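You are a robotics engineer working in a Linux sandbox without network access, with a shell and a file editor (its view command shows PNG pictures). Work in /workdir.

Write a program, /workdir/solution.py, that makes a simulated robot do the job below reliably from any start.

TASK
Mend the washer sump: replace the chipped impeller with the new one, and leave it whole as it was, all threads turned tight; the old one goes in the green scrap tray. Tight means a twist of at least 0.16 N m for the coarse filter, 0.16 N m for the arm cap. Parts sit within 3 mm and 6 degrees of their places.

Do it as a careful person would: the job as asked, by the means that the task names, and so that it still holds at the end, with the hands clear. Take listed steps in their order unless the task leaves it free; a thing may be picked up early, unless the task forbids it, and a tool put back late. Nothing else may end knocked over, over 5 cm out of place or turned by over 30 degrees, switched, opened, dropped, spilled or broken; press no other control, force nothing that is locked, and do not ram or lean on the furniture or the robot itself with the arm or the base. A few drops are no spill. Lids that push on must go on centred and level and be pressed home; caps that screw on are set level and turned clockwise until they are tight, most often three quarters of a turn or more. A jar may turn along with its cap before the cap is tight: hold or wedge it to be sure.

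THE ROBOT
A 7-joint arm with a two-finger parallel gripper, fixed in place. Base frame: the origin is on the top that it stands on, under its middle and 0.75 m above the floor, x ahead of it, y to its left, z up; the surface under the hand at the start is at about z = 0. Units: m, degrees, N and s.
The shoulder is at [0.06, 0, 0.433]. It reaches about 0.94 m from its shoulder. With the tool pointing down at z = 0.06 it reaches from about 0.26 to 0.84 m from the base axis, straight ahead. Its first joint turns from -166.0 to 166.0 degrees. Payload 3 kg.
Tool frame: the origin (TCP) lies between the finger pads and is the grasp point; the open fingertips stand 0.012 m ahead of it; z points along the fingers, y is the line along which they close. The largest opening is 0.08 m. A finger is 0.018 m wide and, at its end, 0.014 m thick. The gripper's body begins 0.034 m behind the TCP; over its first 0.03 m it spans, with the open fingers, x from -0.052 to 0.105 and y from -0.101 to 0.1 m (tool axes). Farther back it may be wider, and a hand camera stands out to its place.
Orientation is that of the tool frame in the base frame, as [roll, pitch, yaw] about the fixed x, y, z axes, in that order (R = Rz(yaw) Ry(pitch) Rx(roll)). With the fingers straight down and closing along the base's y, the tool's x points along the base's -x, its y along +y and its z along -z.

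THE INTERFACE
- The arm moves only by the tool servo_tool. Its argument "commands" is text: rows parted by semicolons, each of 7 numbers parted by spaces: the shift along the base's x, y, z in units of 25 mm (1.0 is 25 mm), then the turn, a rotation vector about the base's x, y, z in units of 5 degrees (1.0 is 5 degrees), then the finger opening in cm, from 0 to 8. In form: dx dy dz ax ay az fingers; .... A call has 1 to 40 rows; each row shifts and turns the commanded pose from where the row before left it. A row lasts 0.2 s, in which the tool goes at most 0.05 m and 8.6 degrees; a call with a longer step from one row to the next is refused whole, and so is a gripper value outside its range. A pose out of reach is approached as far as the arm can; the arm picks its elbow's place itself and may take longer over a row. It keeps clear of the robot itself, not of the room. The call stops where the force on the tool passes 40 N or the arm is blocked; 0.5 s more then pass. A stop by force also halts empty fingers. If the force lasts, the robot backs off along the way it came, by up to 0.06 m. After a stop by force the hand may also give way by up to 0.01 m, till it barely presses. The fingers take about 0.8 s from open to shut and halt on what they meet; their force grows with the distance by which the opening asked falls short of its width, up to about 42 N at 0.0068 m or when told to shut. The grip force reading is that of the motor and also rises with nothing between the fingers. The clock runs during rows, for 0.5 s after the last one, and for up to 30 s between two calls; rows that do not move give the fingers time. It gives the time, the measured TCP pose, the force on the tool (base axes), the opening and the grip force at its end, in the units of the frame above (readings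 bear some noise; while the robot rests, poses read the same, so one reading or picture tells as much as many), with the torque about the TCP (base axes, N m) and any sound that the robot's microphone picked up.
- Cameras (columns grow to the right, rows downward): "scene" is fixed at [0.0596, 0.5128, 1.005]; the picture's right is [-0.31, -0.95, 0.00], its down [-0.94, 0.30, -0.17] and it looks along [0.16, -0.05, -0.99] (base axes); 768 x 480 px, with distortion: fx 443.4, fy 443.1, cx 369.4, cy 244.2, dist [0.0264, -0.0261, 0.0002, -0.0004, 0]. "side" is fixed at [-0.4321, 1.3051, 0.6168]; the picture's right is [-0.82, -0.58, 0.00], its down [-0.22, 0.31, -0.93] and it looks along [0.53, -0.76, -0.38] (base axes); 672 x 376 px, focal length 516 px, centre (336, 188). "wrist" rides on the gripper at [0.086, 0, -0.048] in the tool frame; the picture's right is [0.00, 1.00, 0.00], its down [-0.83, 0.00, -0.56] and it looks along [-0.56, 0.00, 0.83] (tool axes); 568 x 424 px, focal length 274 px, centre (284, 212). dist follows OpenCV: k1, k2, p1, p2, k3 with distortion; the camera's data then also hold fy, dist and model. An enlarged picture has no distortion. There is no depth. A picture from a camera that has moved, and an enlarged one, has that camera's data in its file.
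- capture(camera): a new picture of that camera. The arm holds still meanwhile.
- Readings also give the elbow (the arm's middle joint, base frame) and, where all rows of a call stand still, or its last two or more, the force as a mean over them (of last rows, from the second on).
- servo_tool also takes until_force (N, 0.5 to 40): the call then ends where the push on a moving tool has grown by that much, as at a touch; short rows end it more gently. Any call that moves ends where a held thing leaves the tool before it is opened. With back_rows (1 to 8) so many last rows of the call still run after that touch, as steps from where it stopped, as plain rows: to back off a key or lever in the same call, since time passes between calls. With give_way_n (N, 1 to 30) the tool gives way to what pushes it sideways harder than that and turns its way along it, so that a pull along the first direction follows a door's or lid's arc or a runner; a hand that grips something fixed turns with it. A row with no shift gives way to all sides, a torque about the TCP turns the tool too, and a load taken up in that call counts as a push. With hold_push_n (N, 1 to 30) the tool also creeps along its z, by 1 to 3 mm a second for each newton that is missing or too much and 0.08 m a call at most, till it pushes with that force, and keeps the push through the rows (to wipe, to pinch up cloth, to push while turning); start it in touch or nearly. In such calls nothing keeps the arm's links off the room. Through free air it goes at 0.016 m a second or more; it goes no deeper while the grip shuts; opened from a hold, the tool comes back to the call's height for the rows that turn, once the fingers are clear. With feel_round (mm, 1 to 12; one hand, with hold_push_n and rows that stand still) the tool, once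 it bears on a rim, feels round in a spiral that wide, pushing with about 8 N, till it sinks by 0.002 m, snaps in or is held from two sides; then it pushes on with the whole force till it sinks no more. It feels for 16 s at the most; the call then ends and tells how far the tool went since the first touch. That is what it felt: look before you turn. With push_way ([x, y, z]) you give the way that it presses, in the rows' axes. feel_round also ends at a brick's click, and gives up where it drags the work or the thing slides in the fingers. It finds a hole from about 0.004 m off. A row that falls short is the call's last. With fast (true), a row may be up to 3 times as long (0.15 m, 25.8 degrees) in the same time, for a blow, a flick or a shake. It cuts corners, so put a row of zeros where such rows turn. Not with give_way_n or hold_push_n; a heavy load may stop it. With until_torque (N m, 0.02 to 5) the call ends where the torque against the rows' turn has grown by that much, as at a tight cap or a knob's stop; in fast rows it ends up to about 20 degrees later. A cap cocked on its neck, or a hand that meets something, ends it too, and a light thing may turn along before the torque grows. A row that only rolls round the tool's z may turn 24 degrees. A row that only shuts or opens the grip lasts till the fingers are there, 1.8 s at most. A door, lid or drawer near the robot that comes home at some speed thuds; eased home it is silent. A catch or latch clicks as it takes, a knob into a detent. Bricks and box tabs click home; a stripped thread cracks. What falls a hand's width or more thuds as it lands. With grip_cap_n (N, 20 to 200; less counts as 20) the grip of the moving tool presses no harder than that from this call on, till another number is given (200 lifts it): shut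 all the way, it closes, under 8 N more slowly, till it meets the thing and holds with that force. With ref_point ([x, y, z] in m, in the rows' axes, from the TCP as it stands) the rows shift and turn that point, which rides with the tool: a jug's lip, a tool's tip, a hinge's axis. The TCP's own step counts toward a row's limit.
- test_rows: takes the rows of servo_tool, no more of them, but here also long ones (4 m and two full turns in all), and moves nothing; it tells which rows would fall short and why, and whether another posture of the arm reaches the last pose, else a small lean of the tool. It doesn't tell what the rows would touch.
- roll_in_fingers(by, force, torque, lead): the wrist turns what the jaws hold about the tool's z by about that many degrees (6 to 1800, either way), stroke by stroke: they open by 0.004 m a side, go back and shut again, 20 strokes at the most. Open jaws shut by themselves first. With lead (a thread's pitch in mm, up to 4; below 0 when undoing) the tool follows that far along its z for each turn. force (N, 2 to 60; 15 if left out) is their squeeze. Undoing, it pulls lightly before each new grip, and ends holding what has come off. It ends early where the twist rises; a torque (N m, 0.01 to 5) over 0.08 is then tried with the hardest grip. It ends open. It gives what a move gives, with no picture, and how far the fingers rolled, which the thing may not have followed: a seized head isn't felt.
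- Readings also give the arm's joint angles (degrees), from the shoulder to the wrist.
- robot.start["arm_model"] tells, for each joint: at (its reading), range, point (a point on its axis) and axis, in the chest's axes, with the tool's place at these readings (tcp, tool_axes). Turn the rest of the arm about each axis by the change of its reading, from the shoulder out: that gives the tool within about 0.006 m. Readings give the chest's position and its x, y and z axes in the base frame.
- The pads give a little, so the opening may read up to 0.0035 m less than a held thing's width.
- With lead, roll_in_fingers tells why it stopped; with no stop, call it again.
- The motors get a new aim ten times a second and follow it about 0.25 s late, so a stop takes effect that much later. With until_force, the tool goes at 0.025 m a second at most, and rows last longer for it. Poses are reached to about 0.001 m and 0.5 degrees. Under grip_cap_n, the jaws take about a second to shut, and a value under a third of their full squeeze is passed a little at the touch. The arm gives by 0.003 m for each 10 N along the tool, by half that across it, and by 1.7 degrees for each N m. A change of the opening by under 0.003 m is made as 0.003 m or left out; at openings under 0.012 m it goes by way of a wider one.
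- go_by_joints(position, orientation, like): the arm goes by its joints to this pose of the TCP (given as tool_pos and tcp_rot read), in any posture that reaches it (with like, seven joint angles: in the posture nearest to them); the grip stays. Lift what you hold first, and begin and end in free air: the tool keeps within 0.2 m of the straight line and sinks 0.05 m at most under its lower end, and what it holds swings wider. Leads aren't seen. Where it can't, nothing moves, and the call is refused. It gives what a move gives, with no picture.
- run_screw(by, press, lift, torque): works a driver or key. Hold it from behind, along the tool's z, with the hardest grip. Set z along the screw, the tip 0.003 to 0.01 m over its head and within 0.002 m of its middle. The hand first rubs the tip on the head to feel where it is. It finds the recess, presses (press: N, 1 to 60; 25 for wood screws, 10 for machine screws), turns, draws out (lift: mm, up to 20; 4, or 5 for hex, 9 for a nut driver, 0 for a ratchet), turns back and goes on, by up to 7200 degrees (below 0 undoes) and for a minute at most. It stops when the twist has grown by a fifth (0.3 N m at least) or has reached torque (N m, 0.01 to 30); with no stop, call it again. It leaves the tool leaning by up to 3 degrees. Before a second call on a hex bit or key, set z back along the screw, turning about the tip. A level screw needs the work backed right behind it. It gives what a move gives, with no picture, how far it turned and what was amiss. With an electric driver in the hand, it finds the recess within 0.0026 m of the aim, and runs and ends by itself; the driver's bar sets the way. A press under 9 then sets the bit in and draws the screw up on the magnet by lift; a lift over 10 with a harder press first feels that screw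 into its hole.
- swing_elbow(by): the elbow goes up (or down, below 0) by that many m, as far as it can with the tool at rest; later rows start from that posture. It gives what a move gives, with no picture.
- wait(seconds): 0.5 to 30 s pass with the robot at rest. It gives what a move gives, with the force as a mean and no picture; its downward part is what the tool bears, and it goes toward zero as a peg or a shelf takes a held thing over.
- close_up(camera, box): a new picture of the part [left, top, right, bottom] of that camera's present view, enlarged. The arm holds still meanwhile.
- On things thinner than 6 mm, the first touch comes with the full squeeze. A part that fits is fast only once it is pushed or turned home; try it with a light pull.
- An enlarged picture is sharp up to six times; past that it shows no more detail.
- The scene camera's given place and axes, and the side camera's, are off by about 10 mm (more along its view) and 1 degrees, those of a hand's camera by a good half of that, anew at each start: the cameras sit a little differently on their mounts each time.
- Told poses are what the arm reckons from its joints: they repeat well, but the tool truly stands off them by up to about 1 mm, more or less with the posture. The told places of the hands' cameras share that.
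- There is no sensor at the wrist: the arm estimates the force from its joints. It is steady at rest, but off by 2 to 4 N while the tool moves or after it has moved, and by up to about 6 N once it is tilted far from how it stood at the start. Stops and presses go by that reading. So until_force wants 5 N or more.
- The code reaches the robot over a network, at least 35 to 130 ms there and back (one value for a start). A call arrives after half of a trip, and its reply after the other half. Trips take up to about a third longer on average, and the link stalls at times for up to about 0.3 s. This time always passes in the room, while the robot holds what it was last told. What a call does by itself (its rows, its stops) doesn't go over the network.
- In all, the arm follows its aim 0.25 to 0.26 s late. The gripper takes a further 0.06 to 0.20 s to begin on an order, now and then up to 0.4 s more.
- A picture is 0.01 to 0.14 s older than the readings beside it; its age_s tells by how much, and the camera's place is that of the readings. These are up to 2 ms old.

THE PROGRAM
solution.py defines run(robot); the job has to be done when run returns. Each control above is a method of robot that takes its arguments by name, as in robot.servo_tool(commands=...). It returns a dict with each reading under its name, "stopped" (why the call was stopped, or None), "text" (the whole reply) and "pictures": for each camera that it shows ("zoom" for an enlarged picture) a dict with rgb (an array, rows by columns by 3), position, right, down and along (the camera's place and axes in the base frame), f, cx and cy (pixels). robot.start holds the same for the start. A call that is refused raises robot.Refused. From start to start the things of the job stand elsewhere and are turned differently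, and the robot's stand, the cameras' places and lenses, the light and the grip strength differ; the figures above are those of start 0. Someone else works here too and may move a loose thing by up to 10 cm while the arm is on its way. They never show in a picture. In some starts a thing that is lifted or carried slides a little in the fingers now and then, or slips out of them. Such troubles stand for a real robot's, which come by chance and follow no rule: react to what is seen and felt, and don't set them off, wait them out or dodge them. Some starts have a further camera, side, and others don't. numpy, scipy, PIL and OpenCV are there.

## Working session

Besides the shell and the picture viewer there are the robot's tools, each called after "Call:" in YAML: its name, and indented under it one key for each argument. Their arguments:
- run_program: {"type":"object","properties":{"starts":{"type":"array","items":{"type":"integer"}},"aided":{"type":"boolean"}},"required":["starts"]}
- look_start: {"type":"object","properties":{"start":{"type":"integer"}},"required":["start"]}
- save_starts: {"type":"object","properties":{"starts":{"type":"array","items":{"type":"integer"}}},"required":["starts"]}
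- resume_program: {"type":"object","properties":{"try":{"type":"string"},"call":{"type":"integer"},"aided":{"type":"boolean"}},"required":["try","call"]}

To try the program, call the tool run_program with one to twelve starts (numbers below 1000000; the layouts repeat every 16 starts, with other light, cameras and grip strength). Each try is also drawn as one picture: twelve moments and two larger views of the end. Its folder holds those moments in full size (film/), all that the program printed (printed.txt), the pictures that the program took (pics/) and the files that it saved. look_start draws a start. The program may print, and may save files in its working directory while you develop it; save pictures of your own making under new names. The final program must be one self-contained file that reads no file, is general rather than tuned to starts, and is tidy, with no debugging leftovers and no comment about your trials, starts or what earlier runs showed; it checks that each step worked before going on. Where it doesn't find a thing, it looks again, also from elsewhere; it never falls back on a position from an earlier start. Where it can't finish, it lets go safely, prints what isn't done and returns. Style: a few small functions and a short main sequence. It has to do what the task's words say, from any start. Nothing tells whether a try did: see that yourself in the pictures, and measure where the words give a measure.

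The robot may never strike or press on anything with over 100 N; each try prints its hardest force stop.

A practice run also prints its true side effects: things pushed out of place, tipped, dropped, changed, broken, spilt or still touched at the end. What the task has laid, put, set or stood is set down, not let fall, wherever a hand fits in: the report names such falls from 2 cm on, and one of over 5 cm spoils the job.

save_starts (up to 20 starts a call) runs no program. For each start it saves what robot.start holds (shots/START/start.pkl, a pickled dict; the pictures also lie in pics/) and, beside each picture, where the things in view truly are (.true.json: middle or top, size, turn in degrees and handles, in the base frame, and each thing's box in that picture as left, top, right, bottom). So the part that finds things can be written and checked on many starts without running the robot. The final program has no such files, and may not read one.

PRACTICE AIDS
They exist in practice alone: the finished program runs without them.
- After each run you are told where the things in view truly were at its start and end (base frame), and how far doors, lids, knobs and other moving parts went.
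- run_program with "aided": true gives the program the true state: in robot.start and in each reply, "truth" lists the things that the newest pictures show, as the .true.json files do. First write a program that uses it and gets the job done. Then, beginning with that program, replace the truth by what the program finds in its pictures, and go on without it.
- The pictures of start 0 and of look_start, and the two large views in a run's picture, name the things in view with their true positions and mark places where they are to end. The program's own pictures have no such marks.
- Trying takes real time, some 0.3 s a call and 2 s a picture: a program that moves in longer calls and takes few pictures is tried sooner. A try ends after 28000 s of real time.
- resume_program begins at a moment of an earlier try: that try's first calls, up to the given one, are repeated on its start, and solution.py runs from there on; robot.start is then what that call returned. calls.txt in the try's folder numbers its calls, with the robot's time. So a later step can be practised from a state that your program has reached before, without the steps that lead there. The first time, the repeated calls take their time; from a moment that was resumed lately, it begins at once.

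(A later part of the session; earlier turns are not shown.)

```bash
cd /workdir/dev; cat p1_geom.py p2_things.py p3_sight.py
```

```text
"""Replace the chipped impeller of a washer sump and build the sump up again.

The hand camera is calibrated on the dot grid of the sieve. Things are found by fitting
their outlines to its pictures. Poses are 4 x 4 matrices in the base frame, in metres.
"""
from contextlib import suppress
from dataclasses import dataclass, replace
from functools import cache, cached_property
from itertools import chain, product

import cv2
import numpy as np
from scipy.optimize import least_squares
from scipy.signal import correlate2d
from scipy.spatial import cKDTree
from scipy.spatial.transform import Rotation

MM = 0.001
UP = np.array([0.0, 0.0, 1.0])
inverse = np.linalg.inv


# ---------------------------------------------------------------- poses

def pose(place=(0, 0, 0), axes=np.eye(3)):
    result = np.eye(4)
    result[:3, :3], result[:3, 3] = axes, place
    return result


def shift(x=0.0, y=0.0, z=0.0):
    return pose((x, y, z))


def turn(axis, degrees):
    return pose(axes=Rotation.from_euler(axis, degrees, degrees=True).as_matrix())


def nudge(steps):
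    """The pose, or stack of poses, for a shift and a rotation vector in degrees."""
    steps = np.asarray(steps, float)
    result = np.tile(np.eye(4), steps.shape[:-1] + (1, 1))
    result[..., :3, :3] = Rotation.from_rotvec(steps[..., 3:], degrees=True).as_matrix()
    result[..., :3, 3] = steps[..., :3]
    return result


def carried(frame, points):
    """Points given in a frame, or in each of a stack of frames, in the outer frame."""
    return points @ frame[..., :3, :3].swapaxes(-1, -2) + frame[..., None, :3, 3]


def wrap(degrees, low=-180.0):
    return (degrees - low) % 360.0 + low


def heading(vector):
    return np.degrees(np.arctan2(vector[1], vector[0]))


def tilt(frame):
    return np.degrees(np.arccos(np.clip(frame[2, 2], -1, 1)))


def level(frame):
    """The pose with its tilt taken out."""
    return shift(*frame[:3, 3]) @ turn("z", heading(frame[:, 1]) - 90)


def apart(one, other):
    return np.linalg.norm(one[:3, 3] - other[:3, 3])


def unit(vectors):
    return vectors / (np.linalg.norm(vectors, axis=-1, keepdims=True) + 1e-12)


# ---------------------------------------------------------------- shapes

@dataclass
class Solid:
    """An upright prism, in mm: a rectangle of given half sides, grown by a radius."""
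    radius: float
    low: float
    high: float
    at: tuple = (0, 0)
    half: tuple = (0, 0)
    taper: float = 0.0      # it narrows by this much for each mm along its x
    yaw: float = 0.0
    hollow: bool = False    # it is cut out of the solids listed before it

    @cached_property
    def frame(self):
        return turn("z", self.yaw) @ shift(self.at[0] * MM, self.at[1] * MM)

    def distance(self, points):
        x, y, z = np.moveaxis(carried(inverse(self.frame), points) / MM, -1, 0)
        x, y = np.abs(x) - self.half[0], np.abs(y) + self.taper * np.abs(x) - self.half[1]
        side = np.hypot(x.clip(0), y.clip(0)) + np.maximum(x, y).clip(max=0) - self.radius
        return np.maximum(side, np.maximum(self.low - z, z - self.high)) * MM

    @cached_property
    def outline(self):
        """Evenly spaced points round its side at height zero, and the way on from each."""
        angle = np.radians(np.arange(0.5, 361))
        way = np.c_[np.cos(angle), np.sin(angle)]
        corners = self.radius * way + np.sign(way) * self.half
        run = np.r_[0, np.linalg.norm(np.diff(corners, axis=0), axis=1).cumsum()]
        marks = np.linspace(0, run[-1], int(np.clip(run[-1] / 2.5, 12, 160)), endpoint=False)
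        x, y = (np.interp(marks, run, column) for column in corners.T)
        points = carried(self.frame, np.c_[x, y - np.sign(y) * self.taper * np.abs(x), 0 * x] * MM)
        return points, unit(np.roll(points, -1, 0) - np.roll(points, 1, 0))

    @cached_property
    def skin(self):
        """Points on its two faces."""
        ring = self.outline[0]
        step = max(6 * MM, np.ptp(ring, axis=0).min() / 12)
        xs, ys = (np.arange(low, high, step) for low, high in zip(ring.min(0)[:2], ring.max(0)))
        face = np.array(list(product(xs, ys, [0.0])))
        face = np.vstack([ring, face[self.distance(face + self.low * MM * UP) < 0.01 * MM]])
        return np.vstack([face + self.low * MM * UP, face + self.high * MM * UP])

    def edges(self, eye):
        """Points and directions on its two rims, and on its flanks as seen from the eye."""
        ring, way = self.outline
        rims = [ring + self.low * MM * UP, ring + self.high * MM * UP]
        if self.hollow:
            return rims[int(eye[2] > self.low * MM)], way
        facing = (np.cross(way, UP) * (eye - ring)).sum(1)
        heights = np.arange(self.low + 1.5, self.high - 1, 2.5)[:, None] * MM * UP
        points, ways = rims, [way, way]
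        for i in np.nonzero(facing * np.roll(facing, 1) < 0)[0]:
            points.append(ring[i - (abs(facing[i - 1]) < abs(facing[i]))] + heights)
            ways.append(0 * heights + UP)
        return np.vstack(points), np.vstack(ways)


@dataclass(eq=False)
class Thing:
    name: str
    solids: list
    colour: tuple = None
    symmetry: int = 0       # how often in a turn it looks the same; 0 if it is round
    seen_from: tuple = (0.09, -90)      # height and swing of the tool for a close look
    frame: np.ndarray = None
    loose: bool = False     # it may have come to lie anyhow since it was last seen

    def at(self, frame):
        return replace(self, frame=frame)

    def distance(self, points):
        """How far points of the base frame lie outside it; negative inside."""
        local = carried(inverse(self.frame), points)
        result = np.full(points.shape[:-1], np.inf)
        for solid in self.solids:
            gap = solid.distance(local)
            result = np.maximum(result, -gap) if solid.hollow else np.minimum(result, gap)
        return result

    def skin(self):
        return carried(self.frame, np.vstack([s.skin for s in self.solids if not s.hollow]))

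    def middle(self):
        ends = [end for solid in self.solids for end in (solid.low, solid.high)]
        return self.frame @ shift(z=(min(ends) + max(ends)) / 2 * MM)


# ---------------------------------------------------------------- the things of the job

@dataclass(eq=False)
class Part(Thing):
    """Its origin is under its foot. In the sump's frame x runs to the post and y to the leaflet."""
    seat: tuple = None      # mm, in the sump's frame
    hold: tuple = None      # mm, the point that the fingers take
    width: float = 0.0      # mm between the fingers there
    swing: float = -90.0    # where the tool's x points when it is held,
    lean: float = 0.0       # and how far the tool leans
    entry: float = 0.0      # mm above its seat at which it first meets the sump
    thread: float = 0.0     # mm by which it screws down,
    pitch: float = 0.0      # and mm for each turn
    push: float = 0.0       # N with which it is pressed home, if it is a push fit
    rest: tuple = None      # mm, where it waits if there is room, in the sump's frame

    def grip(self):
        return shift(*np.multiply(self.hold, MM)) @ downward(self.swing, self.lean)


def downward(yaw, lean=0.0):
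    return turn("z", yaw) @ turn("x", 180) @ turn("y", lean)


def box(low, high, half, at=(0, 0), **more):
    return Solid(0.01, low, high, at, half, **more)


def bore(radius, low, high, at=(0, 0)):
    return Solid(radius, low, high, at, hollow=True)


POST, SOCKET, WELL = (76, 0), (4, -36), (-72, 0)
JETS = [bore(2, 12.5, 13.5, (side * (45 + 27 * i), side * 3 * (-1) ** i)) for i in range(4) for side in (1, -1)]
IMPELLER = [Solid(20, 0, 2.4), Solid(7.5, 2.4, 23.8)] + [box(2.4, 11.4, (19.5, 1.2), yaw=a) for a in (0, 60, 120)]
WHITE, BLACK = (190, 185, 178), (18, 18, 20)


def kit():
    """The parts in the order in which they come off, then the new impeller."""
    return [
        Part("arm cap", [Solid(15.6, 0.2, 11.7), Solid(15.6, 11.7, 17), bore(9.5, 0.2, 11)], (160, 35, 33),
             seat=(*POST, 116), hold=(0, 0, 14), width=32, entry=12, thread=8, pitch=3, rest=(-340, -270)),
        Part("spray arm", [Solid(23.9, 0.5, 16.7), Solid(8, 1.5, 13.5, half=(138.5, 8.5), taper=0.04),
                           bore(9.6, 0.5, 16.7)] + JETS, (120, 120, 123), symmetry=2, seen_from=(0.13, 0),
             seat=(*POST, 98), hold=(0, 0, 15), width=48, swing=0, entry=30, rest=(-200, -370)),
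        Part("bearing ring", [Solid(19, 0.3, 26), bore(10.2, 0.3, 26)], WHITE,
             seat=(*POST, 72), hold=(0, 0, 23), width=38, entry=56, rest=(-270, -270)),
        Part("coarse filter", [Solid(25.5, 57.8, 70.3), Solid(20.2, 2.2, 57.8), bore(16.7, 5, 70.3)], BLACK,
             seat=(*SOCKET, 24), hold=(0, 0, 72), width=52, entry=58, thread=4, pitch=4, rest=(-190, -270)),
        Part("fine filter", [Solid(29, 48.6, 56.8), Solid(24.2, 1.5, 48.6), bore(20.9, 3, 56.8)], (35, 55, 105),
             seat=(*SOCKET, 24), hold=(0, 0, 61), width=58, entry=48, rest=(-90, -270)),
        Part("flat sieve", [box(0, 4, (118.7, 79)), bore(24.5, 0, 4, SOCKET), bore(14.5, 0, 4, POST),
                            Solid(2, 4, 23.5, (0, 25), (27.5, 5))], symmetry=1, seen_from=(0.16, 0),
             seat=(0, 0, 68), hold=(0, 25, 21), width=14, swing=0, lean=8, entry=60, rest=(310, 90)),
        Part("pump cover", [Solid(29.45, 0.3, 23), Solid(10, 23, 37.5), bore(26.3, 0.3, 20)], (185, 148, 50),
             seat=(*WELL, 27), hold=(0, 0, 37), width=20, entry=8, push=32, rest=(-50, -150)),
        Part("chipped impeller", IMPELLER, (85, 52, 22), symmetry=6,
             seat=(*WELL, 21), hold=(0, 0, 25.5), width=15, entry=17, rest=(-250, -130)),
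        Part("new impeller", IMPELLER, WHITE, symmetry=6,
             seat=(*WELL, 21), hold=(0, 0, 25.5), width=15, entry=17, rest=(-200, -130))]


SUMP = Thing("sump", [
    Solid(12, 12, 75, half=(112.6, 72.3)), Solid(8, 20, 75, half=(112.8, 72.7), hollow=True),
    box(64, 68.2, (111.5, 5), (0, 75)), box(64, 68.2, (111.5, 5), (0, -75)),
    Solid(25.9, 20, 33.2, WELL), bore(22.3, 20, 33.2, WELL), Solid(3, 20, 37, WELL),
    Solid(28.6, 20, 30.5, SOCKET), bore(24.9, 20, 30.5, SOCKET),
    Solid(13.9, 20, 70.3, POST), Solid(9.15, 70.3, 126.4, POST)], symmetry=1)
TRAY = Thing("scrap tray", [Solid(12, 0, 22, half=(43, 33)), Solid(9, 4, 22, half=(43, 33), hollow=True)],
             (35, 100, 38), symmetry=2, seen_from=(0.14, -90))
BOARD = Thing("board", [box(0, 12, (380, 260), (0, 70))])
LEAFLET = Thing("leaflet", [box(12, 56 + 44 * i, (210, 97 - 11 * i), (0, 227 + 11 * i)) for i in range(6)])
STAND = Thing("robot's stand", [box(0, 100, (185, 200), (-15, 0))], frame=np.eye(4))
GRIPPER = [box(-115, -34, (23, 101)), box(-90, -45, (13, 30), (-42, 0)), box(-95, -51, (18, 20), (88, 0)),
           Solid(55, -160, -110), Solid(125, -260, -160)]


def hand(opening, frame=np.eye(4)):
    """The fingers, so many mm apart, and behind them the gripper's body, its camera and the wrist."""
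    fingers = [box(low, high, (9, reach), (0, side * (opening / 2 + start + reach)))
               for side in (1, -1) for low, high, start, reach in ((-12, 12, 0, 7), (-34, -12, 3, 12))]
    return Thing("hand", fingers + GRIPPER, frame=frame)


@cache
def hand_skin(opening):
    return hand(opening).skin()


# ---------------------------------------------------------------- pictures

TRIALS = np.vstack([np.zeros(6), np.random.default_rng(0).uniform(-1, 1, (700, 6))])


def blur(layers, size):
    return cv2.GaussianBlur(layers.astype("f4"), (0, 0), size)


def read(layers, pixels):
    """The values of a picture's layers at rows of pixels, also between whole ones."""
    return cv2.remap(layers, pixels.astype("f4"), None, cv2.INTER_LINEAR)


def peaks(layer, span):
    """Rows and columns of the local maxima, the highest first."""
    rows, columns = np.nonzero((layer == cv2.dilate(layer, np.ones((span, span))))[1:-1, 1:-1])
    order = np.argsort(-layer[rows + 1, columns + 1])
    return rows[order] + 1, columns[order] + 1


@dataclass
class Picture:
    rgb: np.ndarray
    camera: np.ndarray      # its pose: x to the right, y down, z along the view
    lens: np.ndarray        # its camera matrix

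    @classmethod
    def of(cls, data):
        axes = Rotation.from_matrix(np.c_[data["right"], data["down"], data["along"]]).as_matrix()
        lens = np.array([[data["f"], 0, data["cx"] - 0.5], [0, data["f"], data["cy"] - 0.5], [0, 0, 1]])
        return cls(np.asarray(data["rgb"]), pose(data["position"], axes), lens)

    def project(self, points):
        local = carried(inverse(self.camera), points)
        return self.lens[0, 0] * local[..., :2] / local[..., 2:].clip(0.01) + self.lens[:2, 2]

    def shows(self, pixels):
        return ((pixels > 2) & (pixels < np.array(self.rgb.shape[1::-1]) - 3)).all(-1)

    def likeness(self, colour):
        """How near each pixel is to a colour, from 0 to 1; brightness counts far less than hue."""
        rgb = blur(self.rgb, 1.5)
        light = (rgb.sum(2, keepdims=True) + 15) / (sum(colour) + 15)
        hue = np.log(rgb + 15) - np.log(light * np.float32(colour) + 15)
        return np.exp(-np.square(hue / 0.35).sum(2) - np.square(np.log(light[..., 0]) / 1.2))

    @cached_property
    def slopes(self):
        """Gradients of the light along x and y, each as a share of the brightness nearby."""
        light = blur((self.rgb / 255 + 0.06) ** 2.2, 0.9)
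        level = blur(light.max(2), 6)[..., None]
        return [cv2.Sobel(light, -1, *way, scale=0.07) / level for way in ((1, 0), (0, 1))]

    @cached_property
    def grain(self):
        """The direction of the edges, as a vector at twice its angle, from blurred to sharp."""
        gx, gy = self.slopes
        vectors = np.dstack([(gx * gx - gy * gy).sum(2), (2 * gx * gy).sum(2)])
        vectors /= (gx * gx + gy * gy).sum(2, keepdims=True) + 0.035 ** 2
        return [blur(vectors, size) - 0.8 * blur(vectors, 3 + 2 * size) for size in (3, 1.5, 0.7)]


# ---------------------------------------------------------------- fitting outlines

@dataclass
class Fit:
    thing: Thing
    quality: float = 0.0            # how well the picture bears out its edges, from 0 to 1
    pixels: np.ndarray = None       # where those edges lie


def in_sight(picture, points, things):
    """Which points are in the picture and not behind any of the things."""
    clear = picture.shows(picture.project(points))
    toward = picture.camera[:3, 3] - points + 1e-9
    for thing in things:
        skin = thing.skin()
        walls = (np.array([skin.min(0), skin.max(0)])[:, None] - points) / toward
        first, last = walls.min(0).max(1).clip(min=0.004), walls.max(0).min(1).clip(max=0.8)
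        near = np.nonzero(clear & (first < last))[0]
        if len(near):
            shares = first[near, None] + (last - first)[near, None] * np.linspace(0, 1, 40) ** 1.5
            rays = points[near, None] + toward[near, None] * shares[..., None]
            clear[near] = (thing.distance(rays) > -0.15 * MM).all(1)
    return clear


def seen_edges(picture, thing, others):
    """The edge points of a thing that the picture should show, and their normals in it."""
    eye = (inverse(thing.frame) @ picture.camera)[:3, 3]
    points, ways = map(np.vstack, zip(*(solid.edges(eye) for solid in thing.solids)))
    points, ways = carried(thing.frame, points), ways @ thing.frame[:3, :3].T
    keep = np.abs(thing.distance(points)) < 0.3 * MM
    keep[keep] = in_sight(picture, points[keep], [thing] + others)
    points, ways, pixels = points[keep], ways[keep], picture.project(points[keep])
    keep = np.sort(np.unique(pixels // 2 @ (1, 1000), return_index=True)[1])
    along = unit(picture.project(points + ways * MM) - pixels)
    return points[keep], along[keep, ::-1] * [1, -1]


def nearest_edges(picture, pixels, normals, reach):
    """How far beside these pixels the picture's own edges lie, and how clear they are."""
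    steps = np.arange(-reach - 0.5, reach + 0.6, 0.5)
    gx, gy = (read(layer, pixels[:, None] + normals[:, None] * steps[:, None]) for layer in picture.slopes)
    nx, ny = normals.T[:, :, None, None]
    across = np.linalg.norm(gx * nx + gy * ny, axis=2) - 0.5 * np.linalg.norm(gx * ny - gy * nx, axis=2)
    left, mid, right = across[:, :-2], across[:, 1:-1], across[:, 2:]
    merit = (mid >= left) * (mid > right) * np.sqrt(mid.clip(0)) / (1 + (steps[1:-1] / reach) ** 2)
    at = np.arange(len(pixels)), merit.argmax(1)
    bend = np.maximum(2 * mid[at] - left[at] - right[at], 1e-6)
    offset = steps[1:-1][at[1]] + (0.25 * (right[at] - left[at]) / bend).clip(-0.5, 0.5)
    strength = mid[at] * (merit[at] > 0)
    return offset, strength / (strength + 0.03)


def moved(about, steps):
    """Small motions, each a shift in mm and a turn in degrees, along and about a frame's axes."""
    return about @ nudge(steps * np.array([MM, MM, MM, 1, 1, 1])) @ inverse(about)


def support(grain, pixels, normals):
    """How well the picture's edges at rows of pixels run as the normals say; zero by chance.
    The direction that is borne out least counts as much as all of them together."""
    nx, ny = normals.T
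    agreement = (read(grain, pixels) * np.c_[nx * nx - ny * ny, 2 * nx * ny]).sum(2)
    shares = (normals @ np.array([(1, 0.7, 0, -0.7), (0, 0.7, 1, 0.7)])) ** 6 + 0.01
    return (agreement.mean(1) + (agreement @ shares / shares.sum(0)).min(1)) / 2


def slide_onto(picture, thing, others, spread, about):
    """The best of many poses within the spread."""
    points, normals = seen_edges(picture, thing, others)
    if len(points) < 20:
        return Fit(thing)
    every = len(points) // 100 + 1
    best = np.zeros(6)
    for share, grain in zip((1, 0.4, 0.15), picture.grain):
        steps = best + share * TRIALS * spread
        scores = support(grain, picture.project(carried(moved(about, steps), points[::every])), normals[::every])
        best = steps[scores.argmax()]
    change = moved(about, best)
    return Fit(thing.at(change @ thing.frame), scores.max(), picture.project(carried(change, points)))


def pull_onto(picture, thing, others, spread, about):
    """Least squares on the edges."""
    start, total = thing.frame, np.zeros(6)
    for reach in (4, 3, 2, 2, 2):
        points, normals = seen_edges(picture, thing, others)
        if len(points) < 20:
            return Fit(thing)
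        pixels = picture.project(points)
        offset, clear = nearest_edges(picture, pixels, normals, reach)
        slope = ((picture.project(carried(moved(about, 0.1 * np.eye(6)), points)) - pixels) * normals).sum(2).T / 0.1
        step, prior = np.zeros(6), np.diag(1 / np.square(np.maximum(spread, 1e-3)))
        for _ in range(4):
            weight = clear ** 2 / (1 + ((offset - slope @ step) / (0.3 * reach)) ** 2)
            step = np.linalg.solve(slope.T * weight @ slope + prior, slope.T * weight @ offset - prior @ total)
        total += step
        thing = thing.at(moved(about, total) @ start)
    return Fit(thing, support(picture.grain[-1], pixels[None], normals)[0], pixels)


def fit(picture, thing, others, spread, about=None):
    """The thing's pose near its supposed one; the spread is in mm along and degrees about the given axes."""
    about = shift(*thing.middle()[:3, 3]) if about is None else about
    starts = thing, slide_onto(picture, thing, others, np.array(spread), about).thing
    return max((pull_onto(picture, start, others, np.array(spread), about) for start in starts),
               key=lambda found: found.quality)
```

```bash
cd /workdir/dev; cat p3b_find.py p4_room.py p3c_search.py
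```

```text
# ---------------------------------------------------------------- the sieve's dots

DOTS = np.stack(np.meshgrid(np.arange(45) * 5 - 112, np.arange(30) * 5 - 72.5, [4], indexing="ij"), -1)[:, :, 0]
DOTTED = ((np.linalg.norm(DOTS[..., :2] - SOCKET, axis=2) > 28.9)
          & (np.linalg.norm(DOTS[..., :2] - POST, axis=2) > 18.7)
          & (np.abs(DOTS[..., :2] - (0, 25)) > (28, 6)).any(2))
MARGIN = box(0, 4, (116, 76.5)).outline[0][None, :, :2]      # a line on the bare metal round the dots


@dataclass
class SieveView:
    picture: Picture
    pixels: np.ndarray
    places: np.ndarray      # of those dots on the sieve

    @cached_property
    def frame(self):
        _, turned, place = cv2.solvePnP(self.places, self.pixels, self.picture.lens, None)
        return self.picture.camera @ pose(place.ravel(), cv2.Rodrigues(turned)[0])

    def overhang(self):
        """How much the brightness changes across the supposed margin."""
        mapping = cv2.findHomography(self.places[:, :2], self.pixels)[0]
        lines = np.vstack([cv2.perspectiveTransform(MARGIN * share, mapping) for share in (0.83, 0.87, 0.915, 1)])
        change = np.ptp(np.log(read(self.picture.rgb, lines) + 20.0), axis=0).max(1)
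        return np.mean(change.clip(0, 1) * self.picture.shows(lines[-1]))


def dark_dots(rgb, size):
    """The middles of small dark spots, and how dark they are."""
    grey = np.sqrt(rgb.mean(2) + 20)
    dark = blur(grey, 2.5 * size) - blur(grey, size)
    y, x = peaks(dark, 3)
    near = np.array([[dark[y + j, x + i] for i in (-1, 0, 1)] for j in (-1, 0, 1)])
    gx, gy = (near[1, 2] - near[1, 0]) / 2, (near[2, 1] - near[0, 1]) / 2
    xx, yy = near[1, 2] + near[1, 0] - 2 * near[1, 1], near[2, 1] + near[0, 1] - 2 * near[1, 1]
    xy = (near[2, 2] + near[0, 0] - near[2, 0] - near[0, 2]) / 4
    roundness = xx * yy - xy * xy
    keep = (near[1, 1] > 0.06) & (roundness > 0.1 * (xx + yy) ** 2)
    offsets = np.c_[yy * gx - xy * gy, xx * gy - xy * gx][keep] / roundness[keep, None]
    return np.c_[x, y][keep] - offsets, near[1, 1, keep]


def grow_lattice(picture, dots, darkness, seed, first, second):
    """The dots on the lattice with these steps at the seed, and their cells; none unless it is square."""
    mapping = inverse(np.vstack([np.c_[first, second, seed], [0, 0, 1]]))
    for reach in (1, 2, 4, 8, 14, 25, 44, 44):
        cells = cv2.perspectiveTransform(dots[None], mapping)[0]
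        keep = (np.abs(cells - cells.round()) < 0.15).all(1) & (np.abs(cells) < reach + 0.5).all(1)
        mapping = cv2.findHomography(dots[keep], cells[keep].round(), cv2.RANSAC, 0.12)[0] if keep.sum() > 7 else None
        if mapping is None:
            return [], []
    keep &= darkness > 0.18 * np.median(darkness[keep])
    cells = cells[keep].round().astype(int) + 45
    company = cKDTree(cells).query_ball_point(cells, 1.5, return_length=True) > 4
    square = np.linalg.cond(inverse(mapping @ picture.lens)[:, :2]) < 1.15
    return (dots[keep][company], cells[company]) if square else ([], [])


def lattices(picture, size):
    """Lattices grown from the dots whose neighbours lie most evenly round them."""
    dots, darkness = dark_dots(picture.rgb, size)
    if len(dots) < 100:
        return
    steps = dots[cKDTree(dots).query(dots, 9)[1][:, 1:]] - dots[:, None]
    uneven = np.linalg.norm(steps[:, :, None] + steps[:, None], axis=3).min(2).mean(1)
    for i in np.argsort(uneven / np.linalg.norm(steps[:, 0], axis=1))[:12]:
        sines = unit(steps[i]) @ (unit(steps[i, 0])[::-1] * [1, -1])
        for second in steps[i, sines > 0.6][:2]:
            yield grow_lattice(picture, dots, darkness, dots[i], steps[i, 0], second)


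def sieve_view(picture):
    """The dots of the sieve in a picture and their places on it, or None."""
    pixels, cells = max(chain(lattices(picture, 1.0), lattices(picture, 1.7)), key=lambda found: len(found[0]),
                        default=([], []))
    if len(pixels) < 150:
        return None
    choices = []
    for _ in range(4):
        cells, found = np.c_[90 - cells[:, 1], cells[:, 0]], np.zeros((91, 91))
        found[tuple(cells.T)] = 1
        counts = correlate2d(found, DOTTED, "valid")
        choices += [(counts[tuple(corner)], cells - corner) for corner in np.argwhere(counts > counts.max() - 12)]
    views = []
    for count, cells in sorted(choices, key=lambda choice: -choice[0])[:40]:
        keep = ((cells >= 0) & (cells < DOTTED.shape)).all(1)
        views.append((count, SieveView(picture, pixels[keep], DOTS[tuple(cells[keep].T)] * MM)))
    return max(views, key=lambda choice: choice[0] - 150 * choice[1].overhang())[1]


def calibrate(views):
    """The camera's true pose in its told frame, the sieve's pose, and the worst view's misfit in pixels."""
    def misfits(x):
        return [replace(view.picture, camera=view.picture.camera @ nudge(x[:6]))
                .project(carried(views[0].frame @ nudge(x[6:]), view.places)) - view.pixels for view in views]

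    x = least_squares(lambda x: np.vstack(misfits(x)).ravel(), np.zeros(12), x_scale="jac").x
    return nudge(x[:6]), views[0].frame @ nudge(x[6:]), max(np.median(np.hypot(*gap.T)) for gap in misfits(x))


# ---------------------------------------------------------------- room to move

CELL = 2 * MM
SPAN = np.arange(-450, 450) * CELL


def cells(points):
    return np.rint((points[..., :2] - SPAN[0]) / CELL).astype("i4").clip(0, len(SPAN) - 1)


class Relief:
    """The height of the things over each cell of the table."""

    def __init__(self, things, table):
        heights = np.full((len(SPAN), len(SPAN)), table, "f4")
        for thing in things:
            layer = np.full_like(heights, table)
            shapes = [(carried(thing.frame, solid.skin), solid.hollow) for solid in thing.solids]
            if isinstance(thing, Part):
                shapes = sorted((shape for shape in shapes if not shape[1]), key=lambda shape: shape[0][:, 2].max())
            for points, hollow in shapes:
                cv2.fillConvexPoly(layer, cv2.convexHull(cells(points)), (min if hollow else max)(points[:, 2]))
            heights = np.maximum(heights, layer)
        self.maps = {0: heights}

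    def under(self, points, margin=0):
        """The greatest height within so many mm of each point."""
        if margin not in self.maps:
            disc = cv2.getStructuringElement(cv2.MORPH_ELLIPSE, (margin + 1, margin + 1))
            self.maps[margin] = cv2.dilate(self.maps[0], disc)
        x, y = np.moveaxis(cells(points), -1, 0)
        return self.maps[margin][y, x]

    def lack(self, points, margin=0):
        """How far a set of points would have to rise to lie above all of that."""
        return (self.under(points, margin) - points[..., 2]).max(-1)


def holds(part):
    """Ways to hold a part, each a cost, the tool's pose in its frame and the width between the fingers.
    Those from its top come first; a round part may also be taken from the side."""
    is_round = part.symmetry in (0, 6)
    spins = [turn("z", spin) for spin in range(0, 360, 15 if is_round else 360 // part.symmetry)]
    grips = [(abs(lean), part.grip() @ turn("y", lean), part.width) for lean in (0, -10, 10, -20, 20)]
    for solid in part.solids:
        if is_round and not solid.hollow and solid.radius > 5:
            inset = min(6, (solid.high - solid.low) / 2)
            heights = {solid.low + inset, solid.high - inset}
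            grips += [(30 + abs(lean) + 2 * back, shift(z=z * MM) @ downward(0, lean) @ shift(z=-back * MM),
                       2 * solid.radius) for z, lean, back in product(heights, range(-180, 180, 10), (0, 4, 8))]
    return [(cost, spin @ grip, width) for cost, grip, width in grips for spin in spins]


# ---------------------------------------------------------------- searching

GOOD_FIT = 0.19


def colour_spots(picture, thing, others, relief, count):
    """Places above the relief at which the picture shows a small shape of a thing's colour, the best first."""
    size = max(solid.radius + min(solid.half) for solid in thing.solids) * MM / (2 * CELL)
    places = np.stack(np.meshgrid(SPAN[::2], SPAN[::2], [0.0]), -1)[:, :, 0]
    places[..., 2] = relief.under(places) + thing.at(np.eye(4)).middle()[2, 3]
    pixels = picture.project(places)
    shown = cv2.erode(picture.shows(pixels).astype("u1"), np.ones((5, 5)))
    like = read(picture.likeness(thing.colour), pixels)
    tones = blur(read(np.log(blur(picture.rgb, 1.5) + 15), pixels), 0.7)
    gx, gy = (np.tanh(cv2.Sobel(tones, -1, *way)) * (shown * like)[..., None] for way in ((1, 0), (0, 1)))
    xx, xy, yy = (blur(products.sum(2), 0.7 * size) for products in (gx * gx, gx * gy, gy * gy))
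    edges = np.sqrt((xx + yy - np.hypot(xx - yy, 2 * xy)).clip(0))
    patch = blur(like * shown, 0.6 * size) - 0.7 * blur(like * shown, 2 * size)
    spots = places[peaks(edges * (patch.clip(0) + 0.05), 9)][:40]
    return spots[in_sight(picture, spots, others)][:count]


def attitudes(thing):
    """Ways in which a thing may lie, each with the spread of poses that it stands for."""
    if thing.symmetry == 2:
        return [(turn("z", yaw) @ turn("y", slope), (50, 25, 5 + abs(slope), 3, 3 + abs(slope) / 2, 8))
                for yaw in range(0, 180, 15) for slope in (0, -20, 20)]
    spins = (0, 30) if thing.symmetry else (0,)
    rings = zip(range(0, 181, 30), (1, 6, 10, 12, 10, 6, 1))
    return [(turn("z", 360 * i / count) @ turn("y", slope) @ turn("z", spin), (16, 16, 16, 15, 15, 15 * len(spins) - 15))
            for slope, count in rings for i in range(count) for spin in spins]


def laid_at(picture, thing, attitude, spot, relief):
    """The thing so turned, on the ground and on the line of sight through the spot."""
    thing = thing.at(attitude)
    middle, ray = thing.middle()[:3, 3], spot - picture.camera[:3, 3]
    height = relief.under(spot) + middle[2] - thing.skin()[:, 2].min()
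    return thing.at(shift(*spot + ray * (height - spot[2]) / ray[2] - middle) @ attitude)


def search(picture, thing, others, relief, likely=()):
    """The pose at which a thing fits best, anywhere in the picture and in any attitude; or None."""
    like = picture.likeness(thing.colour)

    def merit(found, floor=0.08):
        """Many edges that are borne out, the right colour within them, and a rest on something."""
        if found.quality <= floor:
            return 0
        colour = read(like, (0.85 * found.pixels + 0.15 * found.pixels.mean(0))[None]).mean()
        gap = max(-relief.lack(found.thing.skin(), 6), 0)
        return ((found.quality - floor) * len(found.pixels) * min(colour, 0.5) / (1 + (gap / 0.015) ** 2)
                * (1 - tilt(found.thing.frame) / 2000))

    def refined(guess):
        return fit(picture, guess, others, (8, 6, 6, 7, 7, 8 * (thing.symmetry > 0)), guess.middle())

    guesses = [(laid_at(picture, thing, attitude, spot, relief), spread)
               for spot in colour_spots(picture, thing, others, relief, 6) for attitude, spread in attitudes(thing)]
    slid = sorted((slide_onto(picture, guess, others, np.array(spread), guess.middle()) for guess, spread in guesses),
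                  key=lambda found: -merit(found, 0.03))
    fits = [refined(guess) for guess in [thing.at(frame) for frame in likely] + [found.thing for found in slid[:12]]]
    best = max(fits, key=merit, default=Fit(thing))
    if not merit(best):
        return None
    middle = best.thing.middle()
    changes = np.eye(4), turn("x", 180), turn("x", 180) @ turn("z", 30), inverse(middle) @ level(middle)
    fits += [refined(thing.at(middle @ change @ inverse(middle) @ best.thing.frame)) for change in changes]
    best = max(fits, key=merit)
    return best.thing.frame if best.quality > GOOD_FIT else None
```

```bash
cd /workdir/dev; cat p5_arm.py
```

```text
# ---------------------------------------------------------------- the arm

SHOULDER_HEIGHT = 0.433
ALOFT = 0.38    # at this height the tool is clear of everything, however it swings


class Trouble(Exception):
    """A step did not work."""


def above(frame, mm):
    return shift(z=mm * MM) @ frame


def raised(frame, height):
    return shift(z=max(height - frame[2, 3], 0)) @ frame


def strides(poses):
    """The shifts in mm and the rotation vectors in degrees from each pose to the next."""
    poses = np.array(poses)
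    turns = Rotation.from_matrix(poses[1:, :3, :3] @ poses[:-1, :3, :3].swapaxes(1, 2))
    return np.diff(poses[:, :3, 3], axis=0) / MM, turns.as_rotvec(degrees=True)


def efforts(poses, step):
    """How many rows each move from one pose to the next is worth, at so many mm for a row."""
    shifts, turns = strides(poses)
    return np.maximum(np.linalg.norm(shifts * (1, 1, 1.5), axis=1) / step, np.linalg.norm(turns, axis=1) / 7.5)


class Arm:
    """Moves the tool on from where it was last measured. A part in the fingers rides along."""

    def __init__(self, robot):
        self.robot = robot
        self.shoulder = np.array(robot.start["arm_model"]["point"][0]) * (1, 1, 0)
        self.correction = np.eye(4)     # the hand camera's true pose in its told frame
        self.opening = 80               # mm
        self.load = None                # the part in the fingers,
        self.in_hand = None             # and its pose in the tool's frame
        self.shunned = []               # poses that did not work
        self.note(robot.start)

    def note(self, reply):
        self.tool = pose(reply["tool_pos"], Rotation.from_euler("xyz", reply["tcp_rot"], degrees=True).as_matrix())
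        self.joints, self.width, self.stop = reply["joint angles"], reply["gripper_width"] / MM, reply["stopped"] or ""
        self.weight = -reply["ft_force"][2]
        if self.load:
            self.load.frame = self.tool @ self.in_hand
            if self.width < 4 or "left the tool" in self.stop:
                part, self.load, part.loose = self.load, None, True
                raise Trouble(f"the {part.name} slipped out of the fingers")

    def hand(self):
        return hand(self.width, self.tool)

    def skin(self, opening):
        """Points on the hand and its load, in the tool's frame."""
        return np.vstack([hand_skin(opening)] + ([self.load.at(self.in_hand).skin()] if self.load else []))

    def roll(self, frame):
        """About what the last joint reads at a pose."""
        wrist = carried(frame, -0.2 * UP)[0] - self.shoulder
        return wrap(heading(wrist) - heading(frame[:, 1]) + 90, -225)

    def reaches(self, frame):
        wrist = carried(frame, -0.207 * UP)[0] - self.shoulder
        wrist -= 0.088 * unit(np.cross(frame[:3, 2], np.cross(wrist * (1, 1, 0), frame[:3, 2]))) + SHOULDER_HEIGHT * UP
        return (0.255 < np.linalg.norm(wrist) < 0.69 and -190 < self.roll(frame) < 105
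                and all(efforts([frame, other], 5)[0] > 1.9 for other in self.shunned))

    def rows(self, poses):
        shifts, turns = strides([self.tool, *poses])
        return [" ".join(f"{x:.4f}" for x in (*row, self.opening / 10)) for row in np.c_[shifts / 25, turns / 5]]

    def can_follow(self, poses):
        rows = self.rows(poses[::-1][::len(poses) // 40 + 1][::-1])
        return "would fall short" not in self.robot.test_rows(commands=";".join(rows))

    def follow(self, poses, **options):
        rows = self.rows(poses)
        for first in range(0, len(rows), 40):
            self.note(self.robot.servo_tool(commands=";".join(rows[first:first + 40]), **options))
            if self.stop:
                break
        if not options and (self.stop or apart(self.tool, poses[-1]) > 6 * MM):
            raise Trouble(f"the arm did not arrive ({self.stop or 'out of reach'})")

    def route(self, goal, shares, spin=0.0):
        """Poses on the way round the shoulder to a goal, with so much of the turn made about the vertical."""
        here, there = self.tool[:3, 3] - self.shoulder, goal[:3, 3] - self.shoulder
        swing = wrap(heading(there) - heading(here))
        there = turn("z", -swing)[:3, :3] @ there
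        rest = Rotation.from_matrix((inverse(turn("z", spin) @ self.tool) @ goal)[:3, :3]).as_rotvec(degrees=True)
        return np.array([pose(self.shoulder + turn("z", share * swing)[:3, :3] @ (here + share * (there - here)),
                              (turn("z", share * spin) @ self.tool @ nudge([0, 0, 0, *share * rest]))[:3, :3])
                         for share in shares])

    def go(self, goal, step=30, **options):
        count = int(efforts([self.tool, goal], step)[0]) + 1
        self.follow(self.route(goal, np.linspace(0, 1, count + 1)[1:]), **options)

    def jump(self, goal):
        """Go by the joints, to the plainest posture for a pose."""
        like = np.array([heading(goal[:3, 3] - self.shoulder), 10, 0, 150, 0, 20, self.roll(goal)])
        angles = Rotation.from_matrix(goal[:3, :3]).as_euler("xyz", degrees=True)
        self.note(self.robot.go_by_joints(position=goal[:3, 3].tolist(), orientation=angles.tolist(), like=like.tolist()))

    def path(self, goal, relief, opening):
        """Poses that lead to a goal, or as near above it as there is room, over what is on the way."""
        swing = wrap(heading(goal[:3, 3] - self.shoulder) - heading(self.tool[:3, 3] - self.shoulder))
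        spin = swing + wrap(self.roll(self.tool), self.joints[6] - 180) - self.roll(goal)
        shares = np.linspace(0, 1, 90)
        poses = self.route(goal, shares, spin)
        clear = poses[:, 2, 3] + relief.lack(carried(poses, self.skin(opening)), 20) + 15 * MM
        clear = clear if self.load else clear.clip(min=0.1)
        run = shares * (np.hypot(*(goal - self.tool)[:2, 3]) + np.radians(abs(spin)) * 0.05)
        poses[:, 2, 3] = np.maximum(poses[:, 2, 3], (clear - 1.5 * np.abs(run - run[:, None])).max(1))
        effort = np.r_[0, efforts(poses, 32).cumsum()]
        marks = np.interp(np.linspace(0, effort[-1], int(effort[-1]) + 2), effort, shares)
        path = self.route(goal, marks, spin)
        path[:, 2, 3] = np.interp(marks, shares, poses[:, 2, 3])
        return path

    def travel(self, goal, relief, opening=None):
        """Follow the path to a goal; where the arm can't, go by the joints high above the bench."""
        path = self.path(goal, relief, opening or self.width)
        if not self.can_follow([*path, goal]):
            self.shunned.append(goal)
            self.rise(ALOFT)
            self.jump(raised(goal, ALOFT))
            path = self.path(goal, relief, opening or self.width)
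            if not self.can_follow([*path, goal]):
                raise Trouble("a pose is out of reach")
            self.shunned.pop()
        if apart(path[0], self.tool) > 2 * MM:
            self.go(path[0])
        self.opening = opening or self.opening
        self.follow([*path[1:], path[-1], path[-1]])

    def rise(self, height):
        """Go straight up to a height, or as far as the arm can."""
        with suppress(Trouble):
            self.go(raised(self.tool, height))

    def lower(self, goal, force, beyond=0):
        """Go down to a pose, and so many mm beyond, or till it touches. Gives the mm by which it stays above."""
        drop = (self.tool[2, 3] - goal[2, 3]) / MM
        heights = [*np.arange(drop, 8, -4), *np.arange(min(drop, 8), -beyond, -2), -beyond]
        self.follow([above(goal, height) for height in heights], until_force=force)
        return (self.tool[2, 3] - goal[2, 3]) / MM

    def press(self, force):
        self.follow([above(self.tool, -depth) for depth in range(1, 21)], until_force=force)

    def pull(self, mm):
        """Try to rise by so many mm. Gives the mm that the tool rose and the N that it bears more than before."""
        start, weight = self.tool, self.weight
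        self.follow([above(start, min(mm, height)) for height in (5, 10, 10, 10)], until_force=25)
        return (self.tool - start)[2, 3] / MM, self.weight - weight

    def fingers(self, opening):
        self.opening = opening
        self.follow([self.tool] * 2)

    def release(self, spare=18):
        self.load = None
        self.fingers(min(self.width + spare, 80))

    def screw(self, degrees, pitch, **options):
        """Roll what is between the fingers by up to so many degrees. Gives how far they rolled."""
        rolled, self.stop = 0, ""
        while abs(degrees - rolled) > 20 and not self.stop:
            reply = self.robot.roll_in_fingers(by=degrees - rolled, lead=np.sign(degrees) * pitch, force=25, **options)
            self.note(reply)
            rolled += reply["fingers rolled"]
            if abs(reply["fingers rolled"]) < 6:
                break
        return rolled

    def straighten(self):
        """Bring the elbow back over the line from the shoulder to the hand, if it has wandered."""
        if abs(self.joints[2]) > 35:
            with suppress(self.robot.Refused):
                self.jump(self.tool)

    def look(self, camera="wrist"):
        picture = Picture.of(self.robot.capture(camera=camera)["pictures"][camera])
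        return replace(picture, camera=picture.camera @ self.correction) if camera == "wrist" else picture

    def close_up(self, camera, corner, size):
        """An enlarged part of a camera's view; its upper left corner and its size are shares of the whole."""
        whole = np.shape(self.robot.start["pictures"][camera]["rgb"])[1::-1]
        box = (np.array([corner, np.add(corner, size)]) * whole).astype(int)
        return Picture.of(self.robot.close_up(camera=camera, box=box.ravel().tolist())["pictures"]["zoom"])
```

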